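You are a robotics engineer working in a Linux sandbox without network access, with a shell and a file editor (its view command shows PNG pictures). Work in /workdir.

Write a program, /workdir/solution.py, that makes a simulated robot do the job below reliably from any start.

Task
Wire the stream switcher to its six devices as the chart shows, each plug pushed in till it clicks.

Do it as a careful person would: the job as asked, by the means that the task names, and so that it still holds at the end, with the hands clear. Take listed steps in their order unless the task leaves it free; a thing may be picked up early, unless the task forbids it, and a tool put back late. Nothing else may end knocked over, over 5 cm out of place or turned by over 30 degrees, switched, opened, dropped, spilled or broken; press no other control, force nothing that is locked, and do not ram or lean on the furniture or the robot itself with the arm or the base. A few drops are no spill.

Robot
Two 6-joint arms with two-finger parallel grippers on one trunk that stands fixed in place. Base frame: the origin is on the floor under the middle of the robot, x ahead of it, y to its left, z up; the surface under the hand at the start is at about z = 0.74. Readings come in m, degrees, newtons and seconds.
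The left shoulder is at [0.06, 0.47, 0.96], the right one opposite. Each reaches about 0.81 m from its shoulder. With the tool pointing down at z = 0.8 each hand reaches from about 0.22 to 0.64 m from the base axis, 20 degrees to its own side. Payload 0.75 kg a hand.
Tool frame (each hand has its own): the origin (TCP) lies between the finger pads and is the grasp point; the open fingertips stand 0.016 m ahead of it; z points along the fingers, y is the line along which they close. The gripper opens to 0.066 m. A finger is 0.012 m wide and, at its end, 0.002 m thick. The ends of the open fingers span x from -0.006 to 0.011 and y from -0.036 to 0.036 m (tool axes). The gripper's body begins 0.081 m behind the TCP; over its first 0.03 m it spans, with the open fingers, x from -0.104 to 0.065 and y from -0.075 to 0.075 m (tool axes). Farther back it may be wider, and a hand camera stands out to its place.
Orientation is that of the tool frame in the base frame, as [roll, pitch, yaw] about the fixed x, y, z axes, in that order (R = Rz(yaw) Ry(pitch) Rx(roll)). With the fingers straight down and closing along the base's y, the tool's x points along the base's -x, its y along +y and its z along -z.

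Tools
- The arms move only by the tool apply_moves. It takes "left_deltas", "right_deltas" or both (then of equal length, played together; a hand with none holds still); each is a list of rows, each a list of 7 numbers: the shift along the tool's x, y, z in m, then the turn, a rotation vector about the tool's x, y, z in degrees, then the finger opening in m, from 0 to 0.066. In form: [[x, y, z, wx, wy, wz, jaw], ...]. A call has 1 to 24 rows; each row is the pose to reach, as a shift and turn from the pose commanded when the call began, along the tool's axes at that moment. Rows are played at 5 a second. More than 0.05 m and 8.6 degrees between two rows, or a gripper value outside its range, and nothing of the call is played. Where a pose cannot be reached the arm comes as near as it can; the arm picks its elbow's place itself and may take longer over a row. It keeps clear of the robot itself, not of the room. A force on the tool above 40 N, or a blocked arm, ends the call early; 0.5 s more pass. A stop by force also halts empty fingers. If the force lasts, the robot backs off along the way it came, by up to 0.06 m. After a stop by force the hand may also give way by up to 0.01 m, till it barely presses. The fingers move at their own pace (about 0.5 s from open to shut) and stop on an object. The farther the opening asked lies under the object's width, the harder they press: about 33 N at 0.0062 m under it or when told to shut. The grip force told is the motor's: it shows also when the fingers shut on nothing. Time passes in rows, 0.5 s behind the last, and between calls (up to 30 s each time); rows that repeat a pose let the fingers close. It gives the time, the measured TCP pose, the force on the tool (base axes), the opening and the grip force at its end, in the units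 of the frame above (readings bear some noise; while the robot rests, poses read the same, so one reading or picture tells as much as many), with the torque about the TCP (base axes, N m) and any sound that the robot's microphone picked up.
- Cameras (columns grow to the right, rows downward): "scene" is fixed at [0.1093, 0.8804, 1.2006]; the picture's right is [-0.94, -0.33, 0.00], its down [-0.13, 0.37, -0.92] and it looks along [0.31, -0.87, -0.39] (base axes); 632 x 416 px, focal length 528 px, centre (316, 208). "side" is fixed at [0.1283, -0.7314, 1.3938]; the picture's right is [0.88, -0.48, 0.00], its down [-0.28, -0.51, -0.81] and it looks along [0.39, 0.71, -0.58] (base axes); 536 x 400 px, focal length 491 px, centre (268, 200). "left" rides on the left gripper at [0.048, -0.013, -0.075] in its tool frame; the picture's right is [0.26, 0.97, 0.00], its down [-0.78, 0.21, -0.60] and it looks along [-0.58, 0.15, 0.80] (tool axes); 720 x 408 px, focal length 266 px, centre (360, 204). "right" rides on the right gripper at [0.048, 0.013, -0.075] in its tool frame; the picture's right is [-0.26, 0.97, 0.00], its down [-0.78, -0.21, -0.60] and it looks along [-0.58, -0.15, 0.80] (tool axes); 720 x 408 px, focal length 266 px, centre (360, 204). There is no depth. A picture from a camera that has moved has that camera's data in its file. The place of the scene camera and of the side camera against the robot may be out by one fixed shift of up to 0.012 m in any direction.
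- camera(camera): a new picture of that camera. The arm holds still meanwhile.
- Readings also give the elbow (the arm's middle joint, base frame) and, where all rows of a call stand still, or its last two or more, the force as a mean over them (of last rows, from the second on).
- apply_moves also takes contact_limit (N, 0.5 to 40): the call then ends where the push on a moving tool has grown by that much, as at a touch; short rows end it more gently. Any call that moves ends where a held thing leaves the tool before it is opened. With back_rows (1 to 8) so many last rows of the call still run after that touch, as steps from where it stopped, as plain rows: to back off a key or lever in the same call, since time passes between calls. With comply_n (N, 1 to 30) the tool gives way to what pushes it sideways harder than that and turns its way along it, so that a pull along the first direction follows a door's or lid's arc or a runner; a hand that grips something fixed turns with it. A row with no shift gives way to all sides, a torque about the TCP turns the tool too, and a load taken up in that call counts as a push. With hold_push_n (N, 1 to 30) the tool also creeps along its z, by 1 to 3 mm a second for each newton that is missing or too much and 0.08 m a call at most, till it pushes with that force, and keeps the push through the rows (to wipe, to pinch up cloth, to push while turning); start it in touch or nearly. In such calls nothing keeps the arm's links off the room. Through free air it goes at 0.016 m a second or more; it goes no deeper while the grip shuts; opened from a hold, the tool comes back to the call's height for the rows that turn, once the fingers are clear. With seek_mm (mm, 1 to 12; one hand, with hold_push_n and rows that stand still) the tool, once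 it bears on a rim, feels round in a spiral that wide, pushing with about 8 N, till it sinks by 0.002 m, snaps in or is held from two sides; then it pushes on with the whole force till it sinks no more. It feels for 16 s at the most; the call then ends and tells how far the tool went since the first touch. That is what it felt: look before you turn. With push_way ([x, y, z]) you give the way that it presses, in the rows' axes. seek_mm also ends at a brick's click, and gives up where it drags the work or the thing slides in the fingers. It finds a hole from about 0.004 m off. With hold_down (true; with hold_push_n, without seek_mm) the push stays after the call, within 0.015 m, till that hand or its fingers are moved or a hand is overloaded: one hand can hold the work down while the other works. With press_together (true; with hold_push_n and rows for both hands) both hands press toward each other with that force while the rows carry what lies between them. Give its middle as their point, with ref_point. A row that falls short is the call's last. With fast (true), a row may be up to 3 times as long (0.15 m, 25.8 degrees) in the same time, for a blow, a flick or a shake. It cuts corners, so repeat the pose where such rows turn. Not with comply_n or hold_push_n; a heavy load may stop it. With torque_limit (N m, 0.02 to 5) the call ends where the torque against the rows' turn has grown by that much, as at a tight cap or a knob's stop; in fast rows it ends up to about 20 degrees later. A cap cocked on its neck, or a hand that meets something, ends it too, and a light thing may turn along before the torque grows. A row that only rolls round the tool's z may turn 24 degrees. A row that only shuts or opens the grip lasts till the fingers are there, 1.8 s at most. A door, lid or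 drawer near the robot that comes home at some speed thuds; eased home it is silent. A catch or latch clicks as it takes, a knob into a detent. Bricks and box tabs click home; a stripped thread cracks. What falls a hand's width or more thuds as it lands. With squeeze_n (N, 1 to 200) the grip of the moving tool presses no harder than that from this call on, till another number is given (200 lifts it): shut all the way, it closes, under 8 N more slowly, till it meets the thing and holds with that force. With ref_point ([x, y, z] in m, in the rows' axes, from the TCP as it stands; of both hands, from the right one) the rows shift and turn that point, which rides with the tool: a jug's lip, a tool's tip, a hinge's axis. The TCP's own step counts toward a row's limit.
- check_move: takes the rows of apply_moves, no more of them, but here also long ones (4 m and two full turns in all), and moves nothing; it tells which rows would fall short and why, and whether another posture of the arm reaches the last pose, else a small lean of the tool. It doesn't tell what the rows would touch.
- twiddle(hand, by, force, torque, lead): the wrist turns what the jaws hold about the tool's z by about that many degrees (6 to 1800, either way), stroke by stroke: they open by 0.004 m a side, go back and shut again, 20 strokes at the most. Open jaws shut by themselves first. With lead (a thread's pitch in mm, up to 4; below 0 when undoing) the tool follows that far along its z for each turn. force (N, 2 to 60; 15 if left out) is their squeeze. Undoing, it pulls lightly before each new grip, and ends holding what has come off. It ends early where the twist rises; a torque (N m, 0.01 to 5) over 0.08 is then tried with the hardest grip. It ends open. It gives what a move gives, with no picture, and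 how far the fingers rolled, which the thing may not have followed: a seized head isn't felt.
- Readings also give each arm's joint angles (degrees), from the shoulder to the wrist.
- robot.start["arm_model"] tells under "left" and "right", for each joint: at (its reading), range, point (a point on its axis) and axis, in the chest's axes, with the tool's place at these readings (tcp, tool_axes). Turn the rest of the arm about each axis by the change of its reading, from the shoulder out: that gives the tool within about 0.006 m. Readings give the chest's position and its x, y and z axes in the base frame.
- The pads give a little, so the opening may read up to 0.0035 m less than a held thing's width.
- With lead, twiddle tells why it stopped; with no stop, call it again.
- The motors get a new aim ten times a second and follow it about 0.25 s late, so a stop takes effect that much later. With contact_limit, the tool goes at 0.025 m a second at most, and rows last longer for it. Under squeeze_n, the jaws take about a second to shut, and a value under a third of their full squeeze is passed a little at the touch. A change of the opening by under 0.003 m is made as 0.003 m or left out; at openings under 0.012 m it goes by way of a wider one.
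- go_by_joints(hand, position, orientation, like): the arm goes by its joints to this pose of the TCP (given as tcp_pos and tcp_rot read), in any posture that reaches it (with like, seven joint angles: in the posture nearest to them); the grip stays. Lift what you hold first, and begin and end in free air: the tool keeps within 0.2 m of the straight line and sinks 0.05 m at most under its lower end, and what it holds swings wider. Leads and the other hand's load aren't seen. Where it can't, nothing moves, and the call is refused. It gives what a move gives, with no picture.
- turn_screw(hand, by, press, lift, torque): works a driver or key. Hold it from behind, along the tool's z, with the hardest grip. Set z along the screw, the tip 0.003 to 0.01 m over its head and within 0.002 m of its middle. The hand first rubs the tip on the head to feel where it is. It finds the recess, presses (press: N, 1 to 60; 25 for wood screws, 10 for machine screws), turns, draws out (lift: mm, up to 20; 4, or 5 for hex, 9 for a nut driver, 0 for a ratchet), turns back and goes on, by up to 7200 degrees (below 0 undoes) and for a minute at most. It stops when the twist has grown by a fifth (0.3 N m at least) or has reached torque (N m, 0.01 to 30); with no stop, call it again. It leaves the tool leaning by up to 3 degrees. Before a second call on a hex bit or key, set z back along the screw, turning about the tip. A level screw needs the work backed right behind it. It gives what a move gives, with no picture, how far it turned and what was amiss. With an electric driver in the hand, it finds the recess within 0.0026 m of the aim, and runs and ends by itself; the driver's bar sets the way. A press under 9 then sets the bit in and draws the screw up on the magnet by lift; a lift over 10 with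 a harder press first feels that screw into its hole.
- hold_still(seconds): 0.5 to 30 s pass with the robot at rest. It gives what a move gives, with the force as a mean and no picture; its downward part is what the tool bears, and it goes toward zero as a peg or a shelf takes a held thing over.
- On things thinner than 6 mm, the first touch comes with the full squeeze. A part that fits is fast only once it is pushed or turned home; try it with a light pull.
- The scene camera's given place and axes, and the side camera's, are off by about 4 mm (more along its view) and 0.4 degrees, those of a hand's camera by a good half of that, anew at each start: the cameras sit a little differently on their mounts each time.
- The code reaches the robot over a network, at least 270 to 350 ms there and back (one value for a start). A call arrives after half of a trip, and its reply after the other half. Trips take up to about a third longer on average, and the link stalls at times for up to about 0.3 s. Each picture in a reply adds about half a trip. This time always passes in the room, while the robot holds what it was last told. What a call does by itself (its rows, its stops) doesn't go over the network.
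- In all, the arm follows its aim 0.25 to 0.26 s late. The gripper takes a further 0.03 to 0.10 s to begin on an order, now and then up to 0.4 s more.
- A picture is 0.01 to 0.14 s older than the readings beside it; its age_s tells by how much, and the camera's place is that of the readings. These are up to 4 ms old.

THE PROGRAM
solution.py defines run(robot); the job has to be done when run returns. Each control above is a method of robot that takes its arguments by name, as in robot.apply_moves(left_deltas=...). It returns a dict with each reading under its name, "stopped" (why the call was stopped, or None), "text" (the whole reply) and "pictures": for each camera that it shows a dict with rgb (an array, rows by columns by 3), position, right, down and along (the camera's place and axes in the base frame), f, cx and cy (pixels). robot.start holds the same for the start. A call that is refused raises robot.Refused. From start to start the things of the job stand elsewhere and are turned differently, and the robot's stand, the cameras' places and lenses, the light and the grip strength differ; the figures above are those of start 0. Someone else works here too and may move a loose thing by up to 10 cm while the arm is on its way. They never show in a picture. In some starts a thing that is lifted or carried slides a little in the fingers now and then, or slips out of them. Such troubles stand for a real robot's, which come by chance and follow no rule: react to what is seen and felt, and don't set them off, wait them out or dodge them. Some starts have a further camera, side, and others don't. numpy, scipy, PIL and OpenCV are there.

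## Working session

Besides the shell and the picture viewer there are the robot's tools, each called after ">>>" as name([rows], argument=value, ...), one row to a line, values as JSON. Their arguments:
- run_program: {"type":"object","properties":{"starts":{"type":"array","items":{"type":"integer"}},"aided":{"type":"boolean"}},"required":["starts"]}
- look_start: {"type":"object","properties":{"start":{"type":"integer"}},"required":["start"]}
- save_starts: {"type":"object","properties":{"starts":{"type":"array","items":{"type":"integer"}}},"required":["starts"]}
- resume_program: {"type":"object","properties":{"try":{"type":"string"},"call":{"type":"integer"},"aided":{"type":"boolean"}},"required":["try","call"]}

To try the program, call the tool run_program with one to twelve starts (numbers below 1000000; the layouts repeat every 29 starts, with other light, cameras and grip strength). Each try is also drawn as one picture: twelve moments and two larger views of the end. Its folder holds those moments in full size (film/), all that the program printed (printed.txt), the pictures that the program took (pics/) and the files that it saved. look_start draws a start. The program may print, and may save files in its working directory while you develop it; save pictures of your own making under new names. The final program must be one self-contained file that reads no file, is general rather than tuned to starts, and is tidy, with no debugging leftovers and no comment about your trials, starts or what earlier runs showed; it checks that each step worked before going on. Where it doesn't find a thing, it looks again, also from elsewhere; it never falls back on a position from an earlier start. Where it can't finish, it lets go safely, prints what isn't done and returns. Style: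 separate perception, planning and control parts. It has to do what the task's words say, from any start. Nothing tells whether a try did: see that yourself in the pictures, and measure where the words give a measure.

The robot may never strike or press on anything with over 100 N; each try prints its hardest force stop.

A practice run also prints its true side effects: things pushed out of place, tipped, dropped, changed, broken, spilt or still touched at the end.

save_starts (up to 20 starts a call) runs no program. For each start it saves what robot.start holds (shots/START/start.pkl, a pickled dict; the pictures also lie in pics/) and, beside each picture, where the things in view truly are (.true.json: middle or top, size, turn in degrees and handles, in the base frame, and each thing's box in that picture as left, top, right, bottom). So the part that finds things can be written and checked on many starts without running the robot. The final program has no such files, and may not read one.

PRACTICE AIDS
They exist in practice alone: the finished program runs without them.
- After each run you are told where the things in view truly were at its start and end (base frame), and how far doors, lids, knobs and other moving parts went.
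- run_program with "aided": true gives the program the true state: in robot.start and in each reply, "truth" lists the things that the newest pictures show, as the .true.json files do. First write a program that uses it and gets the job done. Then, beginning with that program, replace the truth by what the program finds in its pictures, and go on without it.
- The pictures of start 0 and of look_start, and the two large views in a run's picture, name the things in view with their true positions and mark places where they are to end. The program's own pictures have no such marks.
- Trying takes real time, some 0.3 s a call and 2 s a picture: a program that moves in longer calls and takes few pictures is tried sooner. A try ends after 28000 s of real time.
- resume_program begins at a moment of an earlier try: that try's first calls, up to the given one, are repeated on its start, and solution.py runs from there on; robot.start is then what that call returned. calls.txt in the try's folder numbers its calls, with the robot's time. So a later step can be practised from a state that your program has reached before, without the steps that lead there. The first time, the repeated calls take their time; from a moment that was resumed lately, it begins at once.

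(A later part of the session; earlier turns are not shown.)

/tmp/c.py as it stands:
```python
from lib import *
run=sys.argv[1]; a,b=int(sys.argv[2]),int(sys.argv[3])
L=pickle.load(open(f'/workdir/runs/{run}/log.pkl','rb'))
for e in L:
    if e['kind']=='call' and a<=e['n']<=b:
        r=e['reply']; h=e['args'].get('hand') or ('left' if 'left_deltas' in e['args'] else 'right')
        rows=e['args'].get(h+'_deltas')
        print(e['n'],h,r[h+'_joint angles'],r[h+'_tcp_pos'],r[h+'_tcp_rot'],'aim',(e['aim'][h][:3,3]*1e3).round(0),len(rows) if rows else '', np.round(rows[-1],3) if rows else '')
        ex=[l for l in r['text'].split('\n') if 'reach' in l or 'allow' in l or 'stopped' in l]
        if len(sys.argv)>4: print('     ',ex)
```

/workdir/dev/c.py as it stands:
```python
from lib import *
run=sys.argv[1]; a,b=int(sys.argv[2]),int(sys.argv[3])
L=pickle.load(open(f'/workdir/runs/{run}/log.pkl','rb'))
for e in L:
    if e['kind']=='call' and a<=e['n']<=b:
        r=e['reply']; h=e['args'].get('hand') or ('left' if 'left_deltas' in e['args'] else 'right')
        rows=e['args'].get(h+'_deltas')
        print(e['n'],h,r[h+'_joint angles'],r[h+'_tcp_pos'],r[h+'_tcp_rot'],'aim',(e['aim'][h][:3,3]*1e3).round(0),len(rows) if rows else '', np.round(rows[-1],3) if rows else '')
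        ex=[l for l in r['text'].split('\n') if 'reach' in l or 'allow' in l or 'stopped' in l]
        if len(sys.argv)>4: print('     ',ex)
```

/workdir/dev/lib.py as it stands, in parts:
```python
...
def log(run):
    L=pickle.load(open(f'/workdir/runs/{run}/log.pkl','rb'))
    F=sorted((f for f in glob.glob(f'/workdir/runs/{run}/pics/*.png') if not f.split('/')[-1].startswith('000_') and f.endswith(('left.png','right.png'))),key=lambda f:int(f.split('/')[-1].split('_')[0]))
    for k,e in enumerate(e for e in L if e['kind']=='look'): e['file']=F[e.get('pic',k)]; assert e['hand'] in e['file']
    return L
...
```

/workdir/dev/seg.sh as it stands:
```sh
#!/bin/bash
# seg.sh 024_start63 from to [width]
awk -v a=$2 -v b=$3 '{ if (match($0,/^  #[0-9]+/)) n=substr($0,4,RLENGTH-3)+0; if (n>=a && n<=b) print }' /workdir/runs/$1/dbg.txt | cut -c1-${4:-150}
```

```bash
cd /workdir && dev/seg.sh 027_start1185 792 950 150 | grep -vE "^  #.* (lc|lh) " | head -150
```

```text
  #793 t1186 la [432.7  34.4 817.8] F[-11.0, 15.4, 0.8] w25.9  
  look 794 {'swi': 1.0, 'cam': 0.88, 'mic': 0.7, 'mon': 0.96}  
    sight [440.6  59.  746.1][-1.6  0.5 62.1] s1.00 seen0.98 b0.74 from [443.4  56.  745.6][-0.3  0.8 62. ]
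  #795 t1188 la [429.7  40.  778.2] F[1.6, -2.7, 2.3] w15.8  
  look 796 {'swi': 1.0, 'cam': 0.88, 'mic': 0.67}  
    sight [441.1  59.6 746.7][-1.8 -0.4 61.8] s0.98 seen0.80 b0.91 from [440.6  59.  746.1][-1.6  0.5 62.1]
  #797 t1190 la [432.8  45.7 757.1] F[0.6, -2.4, 1.5] w15.8  
  #798 t1191 la [433.   45.  758.3] F[-5.9, 8.5, 1.8] w15.8  
  #799 t1193 la [433.   43.3 757.8] F[-3.0, 4.7, 1.2] w10.9  
  look 800 {'swi': 1.0}  
    grasped [-14.6   0.9  15.2][ 178.3  -12.4 -179.9] s0.95 b1.00 sd0.6 from [-14.7   0.4  15.2][178.1 -12.5 179.7]
  #801 t1195 la [432.8  45.  779.2] F[-1.0, -0.4, -5.0] w10.9  
  look 802 {'swi': 0.95, 'cam': 0.88}  held [-14.7   0.9  15.1][ 178.2  -12.3 -180. ] s0.91 b0.89
  #803 t1199 la [498.2  83.9 803.1] F[11.6, -13.0, -3.6] w10.9  
  look 804 {'swi': 1.0, 'mic': 1.0, 'mon': 1.0}  held [-14.6   0.8  15.1][ 178.1  -12.3 -179.9] s1.00 b1.20
  #805 t1201 la [497.   94.8 790.1] F[11.0, -11.9, -4.2] w10.9  
  look 806 {'swi': 1.0} [553.7 148.4   0.6] held [-14.6   0.9  15.1][178.2 -12.2 180. ] s1.00 b1.25
  #807 t1204 la [519.2  82.2 775.2] F[-11.9, 10.8, 2.2] w10.9  
  look 808 {'swi': 0.97} [553.9 148.7   0.6] held [-14.6   0.7  15.1][ 178.   -12.3 -179.7] s0.98 b1.31
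  #809 t1207 la [519.2  84.3 774.9] F[-11.7, 10.0, 1.5] w10.9  
   lined h0.0 [-3.9 -0.   0.2][-0.1 -0.  -0.3]
  #810 t1209 la [524.2  83.6 774.8] F[-12.4, 11.4, 2.9] w10.9  
    push ff0 [ 1.  -0.5 -0. ][0.2 0.2 0. ] u[ 5.  -0.5]
  look 811 {'swi': 0.95} [554.1 148.3   0.8] held [-14.6   0.9  15.2][ 178.3  -12.4 -179.9] s0.89 b1.31 eng
  #812 t1211 la [525.9  83.4 774.4] F[-13.1, 11.0, 3.4] w10.9  
    push ff0 [ 2.4 -0.2 -0.4][0.2 0.3 0.1] u[ 1.7 -0.3]
  look 814 {'swi': 0.97} [553.9 148.5   0.8] held [-14.6   0.9  15.2][ 178.3  -12.4 -179.9] s0.96 b1.34 eng
  #815 t1215 la [527.1  84.  774.6] F[-12.9, 12.4, 1.9] w10.9  
    push ff0 [ 3.7  0.1 -0.3][0.1 0.4 0. ] u[1.  0.5]
  #816 t1216 la [527.1  83.9 774.6] F[-13.2, 11.5, 1.5] w10.9  
    push ff0 [ 3.7  0.  -0.3][0.1 0.4 0. ] u[1.  0.4]
  #817 t1218 la [527.2  83.7 774.4] F[-12.5, 9.0, 2.4] w10.9  
    push ff2 [ 3.8 -0.3 -0.5][ 0.1  0.4 -0.2] u[1.1 0.1]
  look 819 {'swi': 0.97} [554.3 148.4   0.8] held [-14.6   0.9  15.2][ 178.3  -12.4 -179.9] s0.89 b1.35 eng
   entered True [ 3.4 -0.2 -0.4][ 0.1  0.4 -0.2] u[0. 0.]
  #820 t1222 la [527.   82.8 774.2] F[-6.2, 2.6, 3.7] w10.9  
    push ff0 [ 3.1 -1.  -0.8][0.2 0.7 0. ] u[ 0.  -0.7]
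  #821 t1224 la [526.9  81.5 771.6] F[-0.4, -2.7, 1.0] w10.9  
    push ff2 [ 3.1 -2.5 -3.3][-0.1  0.4 -0.3] u[ 0.  -2.2]
  #822 t1225 la [527.   81.4 769.9] F[5.4, -10.6, -0.6] w10.9  
    push ff4 [ 3.3 -2.6 -4.8][-0.2  0.2 -0.4] u[ 0.1 -2.4]
  #823 t1227 la [527.   81.9 771.5] F[-18.2, 10.3, 0.6] w10.9  
    push ff6 [ 3.2 -2.1 -3.4][-0.2  0.5 -0.2] u[ 0.1 -1.8]
  #824 t1229 la [527.1  81.8 771.4] F[-14.1, 3.6, 0.5] w10.9  
    push ff8 [ 3.3 -2.1 -3.5][-0.3  0.5 -0.2] u[ 0.2 -1.9]
  #825 t1230 la [527.3  81.8 771.3] F[-9.2, -2.6, 0.9] w10.9  
    push ff10 [ 3.5 -2.1 -3.6][-0.3  0.5 -0.2] u[ 0.4 -1.9]
  #826 t1232 la [527.3  81.8 771.3] F[-18.0, 3.1, 1.2] w10.9  
    push ff12 [ 3.5 -2.1 -3.6][-0.3  0.5 -0.2] u[ 0.4 -1.9]
  #827 t1234 la [527.4  81.7 771.2] F[-9.8, -8.1, 2.4] w10.9  
    push ff14 [ 3.6 -2.3 -3.7][-0.4  0.5 -0.2] u[ 0.5 -2. ]
  #828 t1235 la [527.4  81.8 771.2] F[-33.8, 14.1, 1.4] w10.9  
    push ff16 [ 3.6 -2.2 -3.7][-0.4  0.5 -0.2] u[ 0.5 -1.9]
  #829 t1237 la [527.4  81.8 771.2] F[-33.1, 12.6, 2.0] w10.9  
    push ff16 [ 3.6 -2.2 -3.7][-0.4  0.5 -0.2] u[ 0.5 -1.9]
  #830 t1238 la [527.4  81.8 771.2] F[-32.5, 12.2, 1.4] w10.9  
    push ff16 [ 3.6 -2.2 -3.7][-0.4  0.5 -0.2] u[ 0.5 -1.9]
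  #831 t1240 la [527.4  81.7 771.2] F[-31.8, 11.8, 1.6] w10.9  
    push ff16 [ 3.6 -2.3 -3.7][-0.4  0.5 -0.2] u[ 0.6 -2. ]
  #832 t1241 la [527.4  81.7 771.2] F[-30.9, 10.8, 1.4] w10.9  
    push ff16 [ 3.6 -2.3 -3.8][-0.4  0.6 -0.2] u[ 0.6 -2. ]
  #833 t1243 la [526.6  81.5 771.3] F[-10.5, 10.2, 0.9] w10.9 STOP 5 (left hand): the force on the tool passed its limit at 40 N (the readings are fro
!! #833 stopped in row 5 (left hand): the force on the tool passed its limit at 40 N (the readings
  #834 t1244 la [527.3  81.4 771.5] F[-4.1, 2.1, 0.0] w10.9  
  look 836 {'swi': 0.98} [553.9 148.6   0.7] held [-14.6   0.9  15.2][ 178.3  -12.4 -179.9] s0.93 b1.34 eng
  #837 t1248 la [512.8  85.1 765.4] F[13.2, -12.6, -4.9] w10.8  
  look 838 {'swi': 1.0} [554.2 148.8   0.8] held [-14.6   0.7  15.1][ 178.2  -12.1 -179.8] s0.88 b1.28
  #839 t1251 la [519.7  85.4 773.1] F[-11.8, 10.9, 2.1] w10.8  
  look 840 {'swi': 1.0} [554.2 148.7   0.8] held [-14.6   0.8  15.1][ 178.1  -12.3 -179.8] s0.91 b1.29
  #841 t1254 la [519.7  83.8 774.9] F[-12.5, 11.7, 2.4] w10.8  
   lined h0.5 [-4.  -0.4  0.2][ 0.  -0.  -0.2]
  #842 t1256 la [524.3  83.1 775. ] F[-12.6, 10.4, 1.4] w10.8  
    push ff0 [ 0.6 -1.2  0.3][ 0.   0.1 -0.4] u[ 4.6 -0.8]
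  look 843 {'swi': 0.97} [554.1 148.5   0.9] held [-14.6   0.9  15.2][ 178.3  -12.4 -179.9] s0.93 b1.28 eng
  #844 t1258 la [525.7  83.  774.9] F[-13.7, 11.4, 2.1] w10.8  
    push ff0 [ 2.1 -0.9  0.2][ 0.   0.1 -0.3] u[ 1.4 -0.1]
  look 846 {'swi': 1.0} [554.  148.6   0.9] held [-14.6   0.9  15.2][ 178.3  -12.4 -179.9] s0.93 b1.29 eng
  #847 t1261 la [526.2  82.9 775.1] F[-12.8, 9.9, 3.1] w10.8  
    push ff0 [ 2.7 -1.1  0.4][-0.1  0.1 -0.3] u[ 0.3 -0.1]
  #848 t1263 la [527.3  82.4 774. ] F[0.1, -2.4, 2.4] w10.8  
    push ff2 [ 3.8 -1.7 -0.9][-0.2  0.3 -0.5] u[ 1.4 -0.7]
  look 850 {'swi': 0.98} [553.9 148.6   0.8] held [-14.6   0.9  15.2][ 178.3  -12.4 -179.9] s0.89 b1.30 eng
   entered True [ 4.  -1.8 -1.1][-0.1  0.3 -0.4] u[0. 0.]
  #851 t1267 la [527.2  81.8 772.5] F[-15.6, 12.1, 2.7] w10.8  
    push ff0 [ 3.8 -2.2 -2.4][ 0.   0.5 -0.2] u[ 0.  -0.4]
  #852 t1268 la [527.3  81.5 772.5] F[-10.8, 5.4, 2.3] w10.8  
    push ff2 [ 3.9 -2.5 -2.5][ 0.   0.6 -0.2] u[ 0.1 -0.7]
  #853 t1270 la [527.4  81.5 772.4] F[-8.5, 1.6, 2.8] w10.8  
    push ff4 [ 4.  -2.6 -2.6][ 0.   0.6 -0.3] u[ 0.2 -0.7]
  #854 t1272 la [527.4  81.5 772.3] F[-14.5, 6.5, 4.0] w10.8  
    push ff6 [ 4.  -2.6 -2.7][ 0.   0.6 -0.3] u[ 0.2 -0.7]
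  #855 t1273 la [527.5  80.8 771.5] F[-1.3, -9.8, 3.7] w10.8  
    push ff8 [ 4.  -3.3 -3.5][-0.1  0.6 -0.3] u[ 0.2 -1.5]
  #856 t1275 la [527.4  80.8 771.5] F[-29.2, 16.3, 1.7] w10.8  
    push ff10 [ 3.9 -3.3 -3.5][-0.1  0.7 -0.3] u[ 0.2 -1.5]
  #857 t1277 la [527.4  80.7 771.5] F[-24.2, 12.7, 0.5] w10.8  
    push ff10 [ 3.9 -3.4 -3.5][-0.2  0.7 -0.2] u[ 0.2 -1.5]
  #858 t1278 la [527.5  80.7 771.5] F[-19.0, 3.9, 1.3] w10.8  
    push ff12 [ 4.  -3.4 -3.5][-0.2  0.7 -0.2] u[ 0.3 -1.6]
  #859 t1280 la [527.6  80.7 771.4] F[-22.5, 5.9, 1.9] w10.8  
    push ff14 [ 4.1 -3.3 -3.6][-0.2  0.7 -0.1] u[ 0.4 -1.5]
  #860 t1282 la [527.8  80.5 771.1] F[-27.3, 5.8, 3.2] w10.9  
    push ff16 [ 4.3 -3.6 -3.9][-0.4  0.6 -0.1] u[ 0.6 -1.8]
  #861 t1283 la [527.   80.3 771.4] F[-7.9, 7.5, 0.3] w10.9 STOP 4 (left hand): the force on the tool passed its limit at 40 N (the readings are from 
!! #861 stopped in row 4 (left hand): the force on the tool passed its limit at 40 N (the readings
  #862 t1284 la [527.4  80.4 771.6] F[-3.4, 2.9, 0.2] w10.9  
  look 864 {'swi': 0.98} [554.  148.7   0.7] held [-14.6   0.9  15.2][ 178.3  -12.4 -179.9] s0.88 b1.44 eng
  #865 t1288 la [512.2  83.4 766.9] F[13.3, -12.1, -4.2] w10.8  
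  look 866 {'swi': 1.0} [554.2 148.8   0.8] held [-14.6   0.8  15.1][178.3 -12.1 180. ] s0.89 b1.30
  #867 t1291 la [519.9  85.  772.6] F[-12.3, 10.8, 1.9] w10.8  
  look 868 {'swi': 0.97} [554.2 148.8   0.9] held [-14.5   0.8  15.1][ 178.3  -12.1 -180. ] s0.87 b1.30
  #869 t1294 la [520.1  83.5 774.2] F[-3.8, 3.4, 2.0] w10.8  
   lined h-1.0 [-3.8 -0.6 -0.7][ 0.2  0.2 -0.1]
  #870 t1296 la [525.3  83.4 773.8] F[-12.5, 11.4, 1.3] w10.8  
    push ff0 [ 1.5 -0.9 -0.9][ 0.1  0.  -0.2] u[ 5.3 -0.3]
  look 871 {'swi': 0.97} [553.9 148.4   0.9] held [-14.6   0.9  15.2][ 178.3  -12.4 -179.9] s0.91 b1.39 eng
  #872 t1298 la [526.6  83.3 774.3] F[-11.9, 9.8, 2.2] w10.8  
    push ff0 [ 3.1 -0.5 -0.5][ 0.   0.3 -0.3] u[ 1.3 -0.2]
  look 874 {'swi': 0.98} [554.  148.2   0.9] held [-14.6   0.9  15.2][ 178.3  -12.4 -179.9] s0.89 b1.38 eng
   entered True [ 3.3 -0.4 -0.5][-0.1  0.3 -0.3] u[0. 0.]
  #875 t1302 la [527.2  82.8 774.1] F[-13.9, 12.9, 1.6] w10.8  
    push ff0 [ 3.6 -0.9 -0.8][ 0.1  0.5 -0.3] u[ 0.4 -0.5]
  #876 t1303 la [527.5  82.1 773.8] F[-5.7, 3.4, 1.9] w10.8  
    push ff2 [ 4.  -1.7 -1. ][-0.1  0.3 -0.4] u[ 0.7 -1.4]
  #877 t1305 la [527.5  82.  773.6] F[-9.9, 3.9, 3.4] w10.8  
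    push ff4 [ 4.  -1.8 -1.2][-0.1  0.3 -0.4] u[ 0.7 -1.5]
  #878 t1307 la [527.4  81.7 772.9] F[-9.8, 0.3, 3.4] w10.8  
    push ff6 [ 3.9 -2.1 -1.8][-0.2  0.2 -0.4] u[ 0.7 -1.8]
  #879 t1308 la [527.4  81.7 772.9] F[-19.9, 9.4, 2.4] w10.8  
    push ff8 [ 3.9 -2.1 -1.8][-0.2  0.2 -0.3] u[ 0.7 -1.7]
  #880 t1310 la [527.4  81.7 772.9] F[-18.1, 5.2, 3.0] w10.8  
    push ff10 [ 3.9 -2.1 -1.8][-0.3  0.2 -0.3] u[ 0.7 -1.8]
  #881 t1312 la [527.5  81.7 772.8] F[-18.6, 3.8, 3.0] w10.8  
    push ff12 [ 4.  -2.1 -2. ][-0.3  0.3 -0.3] u[ 0.8 -1.8]
  #882 t1313 la [527.6  81.7 772.8] F[-20.5, 3.4, 3.4] w10.8  
    push ff14 [ 4.1 -2.1 -2. ][-0.3  0.3 -0.3] u[ 0.9 -1.8]
  #883 t1315 la [527.8  81.6 772.7] F[-18.9, -0.9, 4.6] w10.8  
    push ff16 [ 4.2 -2.2 -2.1][-0.4  0.3 -0.3] u[ 1.  -1.9]
  #884 t1316 la [527.   81.3 773. ] F[-9.3, 8.9, 0.7] w10.8 STOP 4 (left hand): the force on the tool passed its limit at 40 N (the readings are from 
!! #884 stopped in row 4 (left hand): the force on the tool passed its limit at 40 N (the readings
  #885 t1318 la [527.6  81.  772.8] F[4.1, -5.3, -0.1] w10.8  
  look 887 {'swi': 0.98} [553.8 148.9   0.7] held [-14.6   0.9  15.2][ 178.3  -12.4 -179.9] s0.88 b1.39 eng
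  #888 t1322 la [511.6  83.2 769. ] F[13.2, -13.8, -4.1] w10.8  
  look 889 {'swi': 1.0} [554.1 148.7   0.8] held [-14.6   0.8  15.1][178.3 -12.1 180. ] s0.89 b1.32
  #890 t1324 la [519.8  83.  776.8] F[-11.2, 8.7, 1.9] w10.8  
  look 891 {'swi': 1.0} [554.1 148.6   0.8] held [-14.6   0.8  15.1][ 178.2  -12.2 -180. ] s0.89 b1.27
  #892 t1327 la [520.2  85.1 776.2] F[-13.5, 11.2, 1.6] w10.8  
  #893 t1329 la [519.9  84.2 776.2] F[-11.9, 10.9, 1.4] w10.8  
   lined h1.5 [-3.7  0.2  1.5][-0.1 -0.   0. ]
  #894 t1332 la [524.3  83.4 775.5] F[-12.3, 11.3, 2.6] w10.8  
```

```bash
cd /workdir && for r in runs/027_*; do echo $r; awk '/^== /{on=($3=="camera")} on' $r/dbg.txt | grep -E "push|snap|click|entered|rub" | cut -c1-130 | tail -7 | sed -E 's/\]\[[^]]*\]/]/' | tr '\n' '|' | sed -E 's/ +/ /g' | cut -c1-560; echo; done; dev/seg.sh 027_start1183 497 528 170
```

```text
runs/027_start1160
 push ff8 [ 2.5 -0.3 0.6] u[0.7 0.1]| push ff10 [2.5 0.1 0.7] u[ 0.3 -0. ]| push ff12 [ 3.7 -0.3 1. ] u[ 1.4 -0.4]| entered True [ 4.1 -0.5 0.7] u[0. 0.]| push ff0 [ 4.9 -0.2 0.7] u[0.7 0.4]| #660 t910 la [545.3 320.4 777.9] F[-11.9, 3.0, 8.1] w18.8 ['heard: snap']| push ff2 [ 5.9 -0.2 0.5] u[1.8 0.4]|

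runs/027_start1161
 entered True [ 4. -0.7 0.6] u[0. 0.]| push ff0 [ 4. -0.4 0.7] u[0. 0.2]| push ff2 [ 4. -0.4 0.7] u[0. 0.2]| push ff4 [ 4. -0.5 0.5] u[0. 0.1]| push ff6 [ 4. -0.7 0.4] u[ 0. -0.]| #328 t489 la [545.9 225.4 777.3] F[-13.8, 2.6, 3.0] w18.9 ['heard: snap']| push ff8 [ 6.9 -0.7 0.7] u[2.9 0. ]|

runs/027_start1168
 push ff2 [ 2.3 -0.5 0. ] u[ 2. -0.1]| push ff2 [ 2.6 -0.3 0. ] u[0.1 0. ]| push ff4 [ 3. -0.4 0. ] u[ 0.5 -0.1]| push ff6 [ 4.6 -0.8 0.4] u[ 2.2 -0.4]| entered True [ 4.9 -0.7 0.6] u[0. 0.]| #589 t892 la [546.7 326.8 777.3] F[-14.3, 3.1, 9.8] w18.9 ['heard: snap']| push ff0 [ 6. -0.4 0.3] u[1.1 0.2]|

runs/027_start1171
 push ff0 [ 3.6 -0.4 0.4] u[ 0. -0.1]| push ff2 [ 3.7 -0.4 0.3] u[ 0.1 -0.1]| push ff4 [ 3.6 -0.3 0.4] u[ 0.1 -0.1]| push ff6 [ 3.9 -0.1 0.4] u[0.3 0.1]| push ff8 [ 5.8 -0.3 0.8] u[ 2.2 -0. ]| #603 t862 la [539.1 384.9 776.4] F[-17.4, 0.7, 0.4] w18.8 ['heard: snap']| push ff8 [ 8.2 -0.1 0.5] u[4.6 0.2]|

runs/027_start1172
 push ff2 [ 4.6 -0.4 0.2] u[ 1. -0.5]| push ff2 [ 4.6 -0.3 0.1] u[ 1. -0.4]| push ff4 [ 4.7 -0.4 0.1] u[ 1.2 -0.5]| push ff6 [ 5.2 0. -0. ] u[ 1.6 -0.2]| push ff8 [ 7.1 -0. 0.6] u[ 3.6 -0.2]| #629 t930 la [530.7 332.2 775.7] F[-16.5, 2.6, 1.6] w18.9 ['heard: snap']| push ff8 [ 8.5 -0.2 0.5] u[ 4.9 -0.3]|

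runs/027_start1174
 rub [ 2.6 -0.3 1.6] u[2.9 0.1]| push ff4 [ 2.4 -0.1 1.5] u[0.2 0.1]| push ff6 [2.6 0.1 1.5] u[0.3 0.3]| push ff8 [2.7 0.1 1.5] u[0.5 0.3]| #640 t937 la [538.6 226.3 777.3] F[-13.9, 1.2, 1.8] w18.7 ['heard: snap']| push ff10 [5.6 0.2 1.8] u[2.8 0.2]| entered True [5.6 0.2 1.8] u[2.8 0.2]|

runs/027_start1175
 entered True [ 3. -0.5 1. ] u[0. 0.]| push ff0 [ 3.5 -1. 0.9] u[ 0.4 -0.5]| push ff2 [ 3.6 -1.1 0.7] u[ 0.5 -0.6]| push ff4 [ 3.7 -1. 0.7] u[ 0.7 -0.5]| push ff6 [ 3.7 -1. 0.6] u[ 0.7 -0.5]| #555 t800 la [534.6 331.7 777.1] F[-16.6, 2.2, 2.2] w19.1 ['heard: snap']| push ff8 [ 7.3 -0.9 1.1] u[ 4.3 -0.4]|

runs/027_start1180
 push ff2 [ 4.1 -0.1 -0. ] u[ 0.4 -0.3]| push ff4 [ 4.2 -0.1 0.1] u[ 0.5 -0.3]| push ff6 [ 4.7 -0.1 0.1] u[ 1. -0.3]| push ff8 [4.7 0.1 0. ] u[ 1. -0.1]| push ff10 [5.4 0.3 0.2] u[1.7 0. ]| #666 t984 la [487.5 285. 774. ] F[-12.7, -1.4, 1.4] w18.8 ['heard: snap']| push ff12 [7.8 0.5 0.9] u[4.1 0.2]|

runs/027_start1183
 push ff10 [ 7.2 -0.8 0.3] u[ 0.9 -0.4]| push ff12 [ 7.4 -0.7 0.4] u[ 1.1 -0.3]| push ff14 [ 7.4 -0.7 0.4] u[ 1.2 -0.3]| push ff16 [ 7.8 -0.8 0.5] u[ 1.5 -0.4]| push ff18 [14.7 -0.9 2.6] u[ 8.4 -0.5] rock| push ff18 [15.2 -1.1 2.1] u[0.2 0. ]| push ff18 [15.7 -1.1 2. ] u[0.7 0.1] rock|

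runs/027_start1185
 entered True [ 3.3 -0.8 0. ] u[0. 0.]| push ff0 [ 3.4 -0.8 -0.1] u[0.1 0. ]| push ff2 [ 3.5 -0.9 -0.2] u[ 0.2 -0.1]| push ff4 [ 3.7 -0.8 -0.1] u[ 0.4 -0. ]| push ff6 [ 4. -0.8 -0.2] u[0.7 0. ]| #685 t1019 la [539.8 436.7 777.3] F[-17.2, 0.1, 1.5] w18.9 ['heard: snap']| push ff8 [ 7. -0.9 0.3] u[ 3.7 -0.1]|

runs/027_start1214
 push ff6 [ 4.1 -0.2 -0. ] u[ 1.5 -0. ]| entered True [ 4. 0. -0.1] u[0. 0.]| push ff0 [ 4.1 0.1 -0.1] u[0.2 0.1]| push ff2 [ 4.1 0. -0.1] u[0.2 0. ]| push ff4 [ 4.2 0.2 -0.1] u[0.3 0.1]| #672 t969 la [542.8 437.4 778. ] F[-10.5, -0.3, 2.0] w18.8 ['heard: snap']| push ff6 [7.8 0.1 0.2] u[3.9 0. ]|

runs/027_start1243
 push ff2 [ 3.7 0.2 -0.7] u[0.7 0. ]| push ff4 [ 3.8 0.2 -0.7] u[0.8 0. ]| push ff6 [ 4.1 0.3 -0.6] u[1.1 0.1]| push ff8 [ 4.4 0.3 -0.7] u[1.4 0.1]| push ff10 [ 6.5 0.3 -0.3] u[3.5 0.1]| #882 t1313 la [543.2 436.9 777.9] F[-22.7, 0.3, 1.4] w18.9 ['heard: snap']| push ff10 [ 7.8 0.2 -0.2] u[ 4.8 -0. ]|

  #498 t718 rg [ 299.6 -328.7  975.6] F[5.4, 4.9, 1.3] w66.0  
  #499 t721 lg [380.1 -11.6 898.6] F[-9.6, 15.6, -0.9] w66.0  
  #500 t723 la [415.9 -34.7 814. ] F[1.3, -1.6, 3.4] w34.1  
  look 501 {'swi': 1.0, 'cam': 1.0, 'mic': 1.0, 'mon': 0.98}  
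    sight [459.1 -31.2 745.8][-0.2  0.9  2.3] s1.00 seen1.00 b0.12 from [459.9 -31.4 746.1][2.3 0.5 2.1]
  #502 t725 la [430.1 -32.5 778. ] F[-7.0, 14.2, 3.2] w34.1  
  look 503 {'swi': 1.0, 'cam': 1.0, 'mon': 1.0}  
    sight [458.8 -31.3 745.9][-0.1  0.2  2.2] s1.00 seen1.00 b0.12 from [459.1 -31.2 745.8][-0.2  0.9  2.3]
  #504 t727 la [438.3 -33.8 761.1] F[-8.7, 15.0, 3.5] w34.1  
  #505 t729 la [439.4 -34.4 760.9] F[-6.0, 11.3, 3.2] w19.1  
  look 506 {'swi': 1.0, 'mic': 1.0, 'mon': 0.96}  
    grasped [-9.6 -0.7 23.1][ 179.2  -30.4 -177.9] s1.00 b0.24 sd0.4 from [-8.9  2.7 23.2][-179.6  -31.4  179.9]
  #507 t731 la [438.4 -32.7 782.3] F[8.6, -16.9, -5.3] w19.1  
  look 508 {'swi': 1.0, 'cam': 1.0, 'mic': 1.0, 'mon': 0.95}  held [-9.7 -0.7 23.1][ 179.3  -30.5 -178. ] s0.97 b0.25
  #509 t737 la [451.4 327.4 812.3] F[6.3, -3.5, -4.7] w19.1  
  look 510 {'swi': 0.94, 'cam': 1.0, 'mic': 1.0}  held [-9.7 -0.6 23.1][ 179.   -30.5 -178. ] s0.98 b0.03
  #511 t739 la [462.1 339.9 797.9] F[-5.0, 1.0, 4.5] w19.1  
  look 512 {'cam': 1.0} [514.9 326.3  -0.4] held [-9.8 -0.6 23. ][ 179.2  -30.3 -178.1] s0.98 b-0.04
  #513 t742 la [482.4 326.4 777.8] F[-5.3, 2.1, 5.1] w19.1  
  look 514 {'cam': 1.0} [515.1 326.4  -0.5] held [-9.6 -0.8 23.1][ 179.3  -30.2 -178.2] s0.97 b0.37
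   lined h0.0 [-3.8 -0.7 -0.2][ 0.2 -0.2 -0.1]
  #515 t745 la [485.3 325.4 777.7] F[-15.2, 2.4, 8.9] w19.1  
    push ff0 [-0.9 -1.6 -0.4][ 0.1  0.2 -0. ] u[ 3.  -0.9]
  look 516 {'cam': 0.96} [514.9 326.3  -0.2] held [-9.6 -0.7 23.1][ 179.2  -30.3 -178. ] s0.67 b1.03 eng
  #517 t747 la [486.4 326.  778. ] F[-8.0, 1.5, 6.7] w18.9  
    push ff0 [ 0.5 -0.8 -0.1][ 0.1  0.  -0.5] u[1.2 0.6]
  look 518 {'cam': 1.0} [514.9 326.5  -0.3] held [-9.6 -0.7 23.1][ 179.2  -30.3 -178. ] s0.67 b1.10 eng
  #519 t749 la [486.5 325.8 778. ] F[-11.3, 2.0, 4.9] w18.9  
    push ff0 [ 0.6 -1.1 -0.1][-0.1  0.  -0.1] u[0.1 0. ]
  #520 t750 la [487.  325.9 778.1] F[-9.5, 1.9, 5.5] w18.9  
    push ff2 [ 1. -1. -0.][-0.   0.1 -0.2] u[0.5 0.1]
  #521 t756 la [488.8 325.8 778.2] F[-12.6, 2.5, 6.9] w18.9  
    rub [ 2.9 -1.1  0.2][-0.1 -0.  -0.2] u[2.4 0. ]
  #522 t757 lh [488.9 325.8 778.2] F[-12.8, 2.1, 6.9] w18.9  
  look 523 {'cam': 1.0} [515.7 326.4  -0.6] held [-9.6 -0.7 23.1][ 179.2  -30.3 -178. ] s0.67 b1.10 eng
  #524 t760 la [489.3 325.8 778.2] F[-18.4, 3.4, 8.8] w18.9  
    push ff4 [ 2.6 -0.9  0.2][ 0.1 -0.   0.2] u[0.4 0. ]
  #525 t761 la [489.7 325.9 778.1] F[-19.6, 2.8, 6.2] w18.9  
    push ff6 [ 2.9 -0.8 -0. ][-0.1  0.2  0.3] u[0.8 0.1]
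  #526 t762 la [492.  325.9 778.2] F[-14.0, 2.2, 4.1] w18.9  
    push ff8 [ 5.3 -1.   0.2][-0.1 -0.1 -0. ] u[ 3.1 -0. ]
  #527 t764 lh [492.3 325.9 778.2] F[-13.1, 1.5, 3.8] w18.9  
  look 528 {'cam': 1.0} [515.6 326.2  -0.7] held [-9.6 -0.7 23.1][ 179.2  -30.3 -178. ] s0.67 b1.04 eng
   entered True [ 5.7 -0.8 -0. ][-0.2 -0.1 -0. ] u[0. 0.]
```

```bash
cd /workdir && cat dev/show.py | head -40; grep -E "^  map|^== " runs/027_start1243/dbg.txt | awk '/#325/,/#888/' | cut -c1-200; dev/seg.sh 027_start1243 744 762 150
```

```text
from lib import *
# show.py cols scale run:n1,n2,.. : the first look at or after each n, whole picture
cols=int(sys.argv[1]); scale=float(sys.argv[2]); ims=[];lb=[]
for arg in sys.argv[3:]:
    run,ns=arg.split(':'); L=[e for e in log(run) if e['kind']=='look']
    for n in ns.split(','):
        e=next(e for e in L if e['n']>=int(n))
        s=sight_of(run,e); g=min(2.2,170/np.percentile(s.grey,85)); im=canvas(s,1,g)
        for c,T in e.get('plugs',[]): draw_plug(im,s,c,T,1)
        for b,T in e['boxes'].items():
            for o,sg in box_outlines(s,b,inverse(s.cam)@T): dots(im,o[1][::2],(0,255,0),1)
        ims.append(np.ascontiguousarray(im[::-1,::-1])); lb.append(run[9:]+' '+str(e['n']))
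mont(ims,'/workdir/view/a.png',cols,scale,labels=lb)
== #325 spot r(443,67,1) z744 s1.00 l lean31 back18 gap7 pull0 r(482,34,0)
  map y(492,256,8) y(429,377,31) r(441,137,1) r(482,34,0) p(460,518,-16) p(451,454,0) w(476,186,-6) w(511,212,-6) b(460,-142,-13) b(499,-196,-1) | white pyrb
  map y(429,377,31)* y(492,255,8)* r(442,139,9)* r(482,34,0) p(450,451,-8)* p(460,518,-16) w(511,212,-5)* w(475,186,-5)* b(499,-196,-1) b(460,-142,-13) | white pyrb
== #343 spot r(442,139,9) z746 s0.98 l lean31 back18 gap7 pull0 r(508,76,0)
  map y(429,377,31) y(492,255,8) r(482,34,0) r(508,76,0) p(450,451,-8) p(460,518,-16) w(511,212,-5) w(475,186,-5) b(499,-196,-1) b(460,-142,-13) | white pyrb
  map y(430,376,31)* y(492,254,8)* r(485,36,7)* r(507,77,-4)* p(450,451,-8) p(460,518,-16) w(476,186,-4)* w(511,212,-5) b(459,-143,-14)* b(499,-196,-1) | white pyrb
  map y(429,378,31)* y(492,255,7)* r(485,36,7)* r(507,77,-4)* p(451,452,-7)* p(461,519,-14)* w(511,211,-7)* w(476,186,-6)* b(459,-143,-14)* b(499,-196,-1) | white pyrb
== #363 spot w(476,186,-6) z746 s0.96 l lean31 back18 gap7 pull0 w(416,-13,0)
  map y(429,378,31) y(492,255,7) r(485,36,7) r(507,77,-4) p(451,452,-7) p(461,519,-14) w(511,211,-7) w(416,-13,0) b(459,-143,-14) b(499,-196,-1) | white pyrb
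  map y(429,378,31) y(492,255,7) r(486,34,6)* r(506,77,-2)* p(451,452,-7) p(461,519,-14) w(422,-16,-13)* w(511,211,-7) b(499,-196,-1) b(459,-143,-14) | white pyrb
  map y(429,378,31)* y(492,256,8)* r(486,34,6)* r(506,77,-2)* p(461,520,-7)* p(451,454,-0)* w(422,-16,-13)* w(463,182,26)* b(499,-196,-1) b(459,-143,-14) | white pyrb
== #383 monitor w(422,-16,-13) z746 s0.96 r lean31 back18 gap7 pull0 
  map y(429,378,31) y(492,256,8) r(486,34,6) r(506,77,-2) p(461,520,-7) p(451,454,-0) w(463,182,26) b(499,-196,-1) b(459,-143,-14) | white pyrb
  map y(430,376,31)* y(492,254,8)* r(517,86,11)* r(536,51,28)* p(461,520,-7) p(451,454,-0) w(438,166,55)* b(459,-143,-14)* b(499,-196,-1) | white pyrb
== #433 switcher w(438,166,55) z746 s0.94 l lean31 back18 gap7 pull0 
  map y(430,376,31) y(492,254,8) r(517,86,11) r(536,51,28) p(461,520,-7) p(451,454,-0) b(459,-143,-14) b(499,-196,-1) | purple yrb
  map y(429,378,30)* y(492,254,8) r(517,86,11) r(536,51,28) p(450,451,-8)* p(461,521,-8)* b(499,-196,-1) b(459,-143,-14) | purple yrb
== #478 switcher p(450,451,-8) z746 s1.00 l lean13 back18 gap7 pull0 
  map y(429,378,30) y(492,254,8) r(517,86,11) r(536,51,28) p(461,521,-8) b(499,-196,-1) b(459,-143,-14) | purple yrb
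  map y(429,378,34)* y(492,254,8) r(517,86,11) r(536,51,28) p(437,454,66)* b(499,-196,-1) b(459,-143,-14) | purple yrb
== #530 mic p(437,454,66) z745 s0.85 l lean25 back18 gap7 pull0 
  map y(429,378,34) y(492,254,8) r(517,86,11) r(536,51,28) b(499,-196,-1) b(459,-143,-14) | yellow rb
  map y(429,378,32)* y(492,254,8) r(517,86,11) r(536,51,28) b(499,-196,-1) b(459,-143,-14) | yellow rb
  map y(429,378,34)* y(492,255,7)* r(517,86,11) r(536,51,28) b(499,-196,-1) b(459,-143,-14) | yellow rb
== #574 switcher y(492,255,7) z747 s0.98 l lean31 back18 gap7 pull0 
  map y(429,378,34) r(517,86,11) r(536,51,28) b(499,-196,-1) b(459,-143,-14) | yellow rb
  map y(430,379,35)* r(517,86,11) r(536,51,28) b(499,-196,-1) b(459,-143,-14) | yellow rb
== #612 router y(430,379,35) z746 s1.00 l lean22 back18 gap7 pull0 
  map r(517,86,11) r(536,51,28) b(499,-196,-1) b(459,-143,-14) | red b
  map r(538,96,13)* r(536,51,28) b(459,-142,-11)* b(499,-196,-1) | red b
  map r(538,96,12)* b(498,-196,-3)* b(459,-141,-9)* | red b
== #694 switcher r(538,96,11) z746 s1.00 l lean31 back18 gap2 pull0 
  map b(499,-196,-0) b(459,-142,-10) | red b
== #746 drag r(430,13,40) z746 s0.00 r lean25 back0 gap7 pull0 r(335,13,0)
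  map r(544,54,24) b(499,-196,-4) b(460,-143,-13) | red wb
  map r(544,54,24) w(530,102,30)* b(499,-196,-4) b(460,-143,-13) | red wb
  map w(530,102,32)* b(499,-196,-2)* b(461,-141,-10)* | red wb
== #838 drag r(425,11,-35) z746 s0.00 l lean25 back0 gap7 pull0 r(312,76,-15)
  map w(530,102,31) b(499,-196,0) b(460,-142,-10) | red wb
== #851 camera r(410,6,-47) z746 s1.00 l lean19 back18 gap7 pull0 
  map w(531,101,27) b(499,-196,0) b(460,-142,-10) | white b
  map w(530,101,30)* b(499,-196,0) b(460,-142,-10) | white b
== #888 switcher w(530,101,30) z746 s0.95 l lean31 back18 gap7 pull0 
  #745 t1100 lg [320.4 111.1 898.2] F[-3.5, 4.2, -2.2] w66.0  
  look 746 {'swi': 0.99, 'mic': 1.0, 'mon': 1.0}  
!! #746 search red True
== #746 drag r(430,13,40) z746 s0.00 r lean25 back0 gap7 pull0 r(335,13,0)
  #747 t1103 lg [300.7 328.7 975.6] F[4.5, -3.7, 0.3] w66.0  
  #748 t1106 rg [366.2  -3.2 899.1] F[-9.7, -15.3, -1.7] w66.0  
  #749 t1108 ra [418.4   3.4 803.4] F[6.6, 9.4, -3.2] w19.7  
  look 750 {'swi': 1.0, 'mon': 0.95}  
    cord r(433,10,20) from r(430,13,40)
  #751 t1110 ra [420.3   6.  795.9] F[-6.6, -11.6, 2.5] w19.7  
  look 752 {'swi': 1.0, 'pow': 1.0}  
    cord r(432,12,20) from r(433,10,20)
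  #753 t1113 ra [423.9  10.3 774. ] F[-7.0, -10.7, 3.9] w19.7  
  #754 t1114 ra [431.6  11.6 758.8] F[-7.0, -10.6, 2.1] w19.7  
  #755 t1115 ra [432.2  12.4 758.4] F[-8.1, -11.7, 3.4] w3.1  
  #756 t1118 ra [351.9   4.  765.7] F[9.6, 8.3, -5.1] w3.1  
  #757 t1120 ra [352.9   3.3 765.8] F[0.2, -0.9, -0.6] w24.0  
  #758 t1122 ra [335.3   6.  798.9] F[9.8, 10.6, -5.9] w24.0  
  #759 t1123 ra [315.5  14.9 883.5] F[0.0, -0.9, -4.5] w66.0  ['heard: pop']
  #760 t1125 rg [ 300.2 -329.1  975.7] F[5.4, 3.6, 0.8] w66.0  
  #761 t1128 lg [432.1  46.1 899.2] F[-10.8, 15.2, -2.0] w66.0  
  #762 t1130 la [482.2  43.5 841. ] F[10.7, -12.6, -0.5] w66.0  
  look 763 {'swi': 1.0, 'cam': 1.0, 'mic': 1.0, 'mon': 0.0, 'spe': 0.83}  
??  #763 swi g [-0.3  0.3  0. ][-0.5  0.3  3.9] s0.98 seen1.00 
```

```bash
cd /workdir && grep -E "look|^== " runs/027_start1243/dbg.txt | awk '/#612/,/#851/' | cut -c1-60 | tr '\n' ';' | sed -E "s/\{[^;]*;/;/g; s/ +/ /g" | cut -c1-900; python3 dev/show.py 3 0.75 027_start1243:361,381,431,694,746,750,752,763,790
```

```text
== #612 router y(430,379,35) z746 s1.00 l lean22 back18 gap7; look 614 ; look 616 ; look 620 ; look 622 ; look 624 ; look 626 ; look 628 ; look 631 ; look 636 ; look 648 ; look 650 ; look 652 ; look 654 ; look 656 ; look 659 ; look 661 ; look 664 ; look 667 ; look 670 ; look 673 ; look 676 ; look 679 ; look 682 ; look 684 ; look 687 ; look 689 ; look 692 ; look 694 ;== #694 switcher r(538,96,11) z746 s1.00 l lean31 back18 gap; look 696 ; look 698 ; look 702 ; look 704 ; look 706 ; look 708 ; look 710 ; look 713 ; look 716 ; look 720 ; look 725 ; look 738 ; look 740 ; look 742 ; look 744 ; look 746 ;== #746 drag r(430,13,40) z746 s0.00 r lean25 back0 gap7 pul; look 750 ; look 752 ; look 763 ; look 766 ; look 769 ; look 772 ; look 775 ; look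 778 ; look 781 ; look 785 ; look 788 ; look 791 ; look 793 ; look 795 ; look 797 ; look 799 ; look 804 ; look 806 ; look 809 ; look 812 ; look 815 ; l
```

View /workdir/view/a.png

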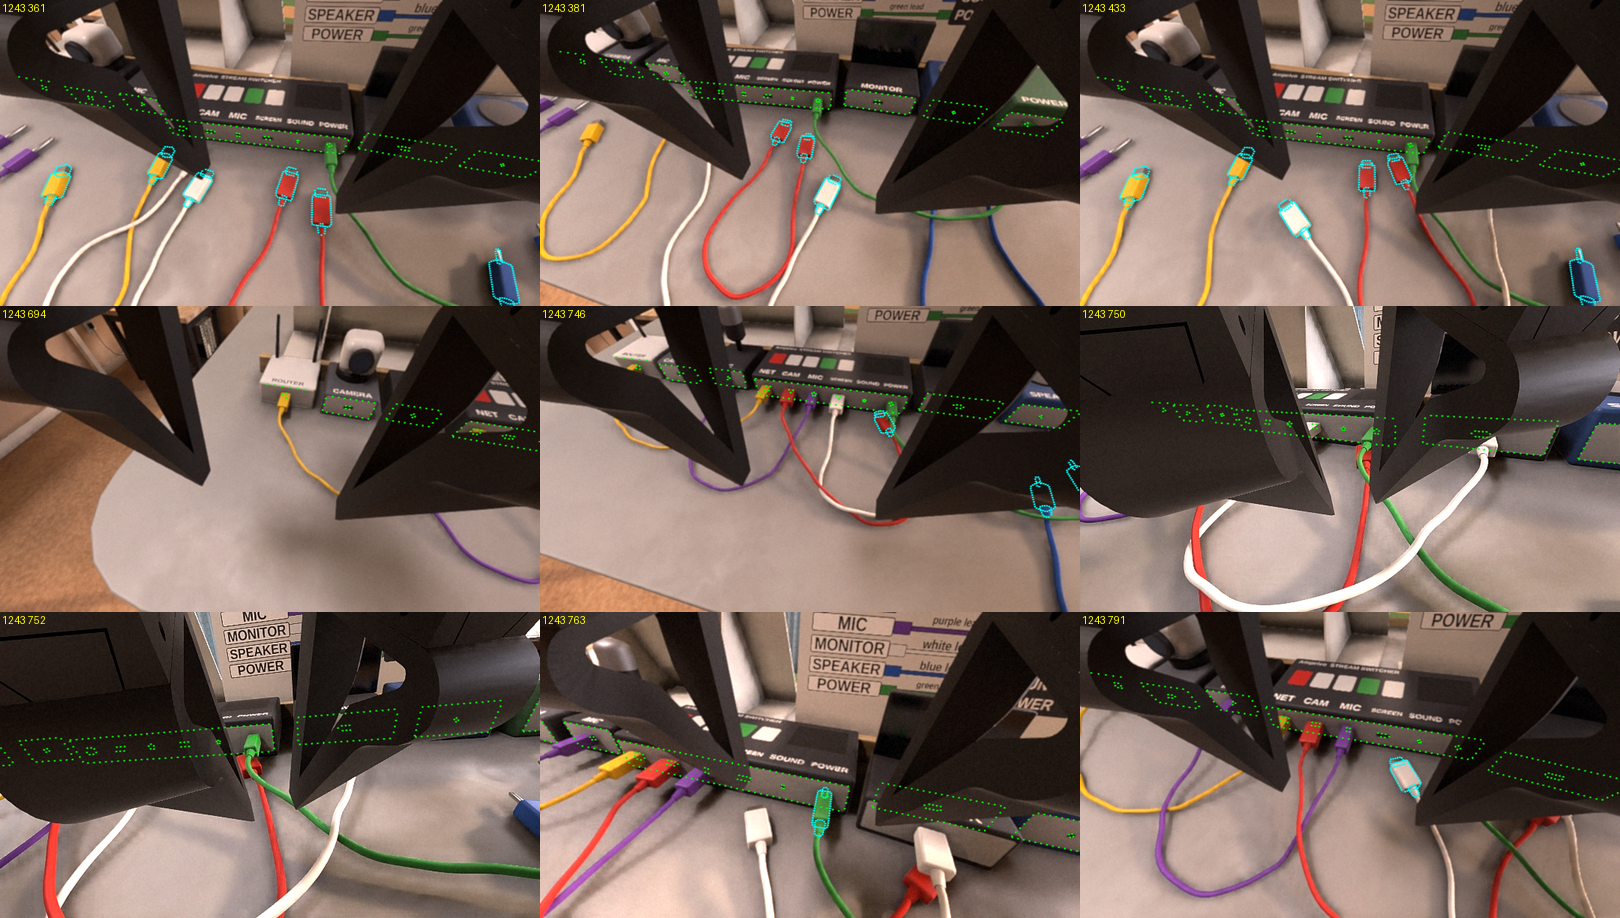

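```bash
cd /workdir/dev && cat > t60.py <<'E'
import pickle,glob,numpy as np
for f in sorted(glob.glob('/workdir/runs/02[0-7]_*/log.pkl')):
    try: L=[e for e in pickle.load(open(f,'rb')) if e['kind']=='look']
    except Exception as ex: print(f,ex); continue
    first={};seen={}
    P=lambda T:np.array([T[0,3]*1e3,T[1,3]*1e3,np.degrees(np.arctan2(T[1,0],T[0,0]))])
    for e in L:
        for b,T in e['boxes'].items():
            if e['fits'].get(b,0)>0.9 and e['n']>40: seen.setdefault(b,P(T))
        if e['args'] and e['fits'].get(e['args'][0],0)>0: first.setdefault(e['args'][0],P(e['boxes'][e['args'][0]]))
    out=[]
    for b,p in first.items():
        d=P(L[-1]['boxes'][b])-p; d0=p-seen.get(b,p)
        if np.hypot(*d[:2])>14 or abs(d[2])>8 or np.hypot(*d0[:2])>14: out.append(f"{b} pre{d0.round()} then{d.round()}")
    if out: run=f.split('/')[-2]; print(run,'L',int(run.split('start')[1])%29,out)
E
python3 t60.py; grep -l -i "resume\|log.pkl" x*.py e*.py c.py h1.py 2>/dev/null
```

```text
020_start36 L 7 ['mic pre[ 0. -0. -0.] then[16.  2.  1.]', 'power pre[-1. -2. -1.] then[ 11. -21.  11.]']
020_start44 L 15 ['switcher pre[-1. -1. -0.] then[24. -3. -1.]', 'power pre[-0. -1.  0.] then[27. -1.  1.]']
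020_start45 L 16 ['switcher pre[-1.  1.  0.] then[19.  9. -2.]']
020_start46 L 17 ['switcher pre[-2. -1. -0.] then[10. 10. -4.]', 'power pre[-0. -1. -0.] then[ 11. -12.   6.]']
020_start48 L 19 ['power pre[ 1. -0. -0.] then[ 23. -40.  20.]']
020_start49 L 20 ['power pre[ 1. -0. -0.] then[21. -1.  0.]']
020_start51 L 22 ['power pre[ 1. -0. -0.] then[25. -2.  1.]']
020_start52 L 23 ['router pre[ 0.  0. -0.] then[17. -5.  4.]', 'power pre[-1. -0. -0.] then[15.  1. -1.]']
020_start54 L 25 ['switcher pre[-1. -1. -0.] then[-271.    5.   14.]', 'power pre[-2. -2. -0.] then[ 12.  21. -17.]', 'monitor pre[-3. -2. -0.] then[ -6.  12. -10.]', 'mic pre[-0. -0. -0.] then[-34.  25.  -7.]', 'router pre[-0. -0.  0.] then[  3. -20.   7.]', 'speaker pre[-4. -3. -0.] then[ -5.  17. -12.]']
022_start110 L 23 ['router pre[-1.  0.  0.] then[17. -6.  3.]', 'power pre[ 1. -0. -0.] then[16. -0.  0.]']
022_start112 L 25 ['mic pre[ 0. -1. -0.] then[24. -9.  1.]']
022_start55 L 26 ['mic pre[0. 0. 0.] then[15. -2.  2.]']
022_start56 L 27 ['mic pre[-1.  0.  0.] then[31. -7.  4.]', 'router pre[-0.  0. -0.] then[15. -7.  3.]', 'power pre[ 1. -1. -0.] then[32. -8.  5.]']
022_start58 L 0 ['mic pre[-0.  1. -0.] then[13.  5. -3.]', 'router pre[-1.  1.  0.] then[14. -7.  5.]']
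022_start66 L 8 ['mic pre[ 1. -1. -0.] then[15. -2.  2.]']
022_start70 L 12 ['mic pre[ 0. -0. -0.] then[19.  7. -2.]', 'router pre[ 0.  0. -0.] then[20.  3. -2.]']
022_start73 L 15 ['switcher pre[-1.  1.  0.] then[25. 11. -1.]', 'power pre[ 1. -1. -0.] then[28.  0.  2.]']
022_start77 L 19 ['power pre[ 2. -1. -0.] then[ 23. -40.  20.]']
022_start81 L 23 ['switcher pre[-1. -0. -0.] then[-14. -22.   7.]', 'mic pre[-0. -0. -0.] then[-15. -41.  27.]', 'router pre[ 0. -0. -0.] then[17. -7.  4.]', 'power pre[-1. -1. -0.] then[16. -1.  0.]']
022_start83 L 25 ['switcher pre[1. 1. 0.] then[14.  7. -3.]', 'power pre[ 2.  1. -0.] then[ 20.  20. -12.]', 'monitor pre[1. 1. 0.] then[-11.  12. -12.]']
024_start102 L 15 ['switcher pre[-2. -0. -0.] then[25. 11. -1.]', 'power pre[-1. -0.  0.] then[28. -2.  1.]']
024_start139 L 23 ['router pre[ 0.  0. -0.] then[17. -7.  3.]', 'power pre[-1. -1. -0.] then[16. -1.  1.]']
024_start141 L 25 ['switcher pre[0. 1. 0.] then[13.  9. -3.]', 'power pre[ 2.  0. -0.] then[ 19.  17. -11.]']
024_start57 L 28 ['monitor pre[3. 2. 0.] then[24.  1. -1.]', 'power pre[ 4.  2. -0.] then[27. -6.  3.]']
024_start61 L 3 ['monitor pre[-2. -2. -0.] then[15. -0. -0.]', 'mic pre[-1. -0.  0.] then[13.  7. -3.]']
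024_start68 L 10 ['switcher pre[-1. -0.  0.] then[19. 14. -3.]', 'router pre[-1.  1.  0.] then[18. -6.  2.]']
024_start75 L 17 ['power pre[ 3.  2. -0.] then[ 13. -19.  10.]']
024_start95 L 8 ['mic pre[ 1. -0. -0.] then[15. -4.  2.]']
024_start99 L 12 ['mic pre[1. 0. 0.] then[20.  9. -2.]', 'router pre[ 1. -0. -0.] then[20.  0. -2.]']
025_start290 L 0 ['mic pre[-0.  0. -0.] then[13.  6. -3.]', 'router pre[-0.  1. -0.] then[ 15. -10.   5.]']
025_start320 L 1 ['switcher pre[-1. -1. -0.] then[ 18. -16.   2.]', 'mic pre[ 1. -0. -0.] then[21.  7. -0.]', 'router pre[ 2.  0. -0.] then[19. -5.  2.]']
025_start350 L 2 ['router pre[ 1.  0. -0.] then[24. -0.  1.]', 'power pre[ 3. -0. -0.] then[23.  0.  0.]']
025_start381 L 4 ['switcher pre[1. 1. 0.] then[23. 11. -3.]']
025_start412 L 6 ['switcher pre[-1. -2. -0.] then[19. 10. -2.]', 'mic pre[-0. -1. -0.] then[22.  7. -2.]']
025_start442 L 7 ['mic pre[-0. -0. -0.] then[15.  3. -0.]', 'power pre[-1. -1. -0.] then[ 11. -21.  12.]']
025_start473 L 9 ['switcher pre[-2. -2. -0.] then[16. -3.  3.]']
025_start504 L 11 ['switcher pre[-0.  0.  0.] then[18.  7. -0.]', 'router pre[-0.  1.  0.] then[17.  0. -1.]']
025_start535 L 13 ['router pre[-0.  1.  0.] then[15. 12. -7.]']
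025_start567 L 16 ['switcher pre[-1.  1.  0.] then[19. 10. -2.]']
025_start628 L 19 ['power pre[ 3. -1. -0.] then[ 22. -39.  19.]']
027_start1160 L 0 ['mic pre[-0.  1. -0.] then[14.  6. -3.]', 'router pre[-1.  1.  0.] then[ 14. -10.   5.]']
027_start1161 L 1 ['switcher pre[-1.  1. -0.] then[19. -7.  2.]', 'mic pre[ 0.  0. -0.] then[22.  3.  1.]', 'router pre[0. 0. 0.] then[20. -6.  3.]']
027_start1168 L 8 ['mic pre[1. 0. 0.] then[15. -4.  2.]']
027_start1171 L 11 ['switcher pre[-0.  1.  0.] then[19.  9.  0.]', 'router pre[0. 1. 0.] then[17.  0. -1.]']
027_start1172 L 12 ['mic pre[ 0. -1. -0.] then[20.  7. -2.]', 'router pre[ 0. -0. -0.] then[20.  0. -2.]']
027_start1175 L 15 ['switcher pre[-1.  1.  0.] then[25. 12. -1.]', 'power pre[1. 0. 0.] then[28.  0.  2.]']
027_start1180 L 20 ['power pre[ 0. -0.  0.] then[21. -0.  0.]', 'monitor pre[ 0. -0. -0.] then[21.  3. -1.]']
027_start1183 L 23 ['router pre[ 0. -0. -0.] then[16. -7.  3.]', 'power pre[-1. -1. -0.] then[16. -1.  0.]']
027_start1185 L 25 ['power pre[-1. -1. -0.] then[20. 14. -9.]']
027_start1214 L 25 ['power pre[-2. -2. -0.] then[ 19.  18. -11.]']
027_start1243 L 25 ['power pre[ 1.  1. -0.] then[25. -1.  1.]', 'monitor pre[-1.  0. -0.] then[-33.  12.  -6.]']
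c.py
```

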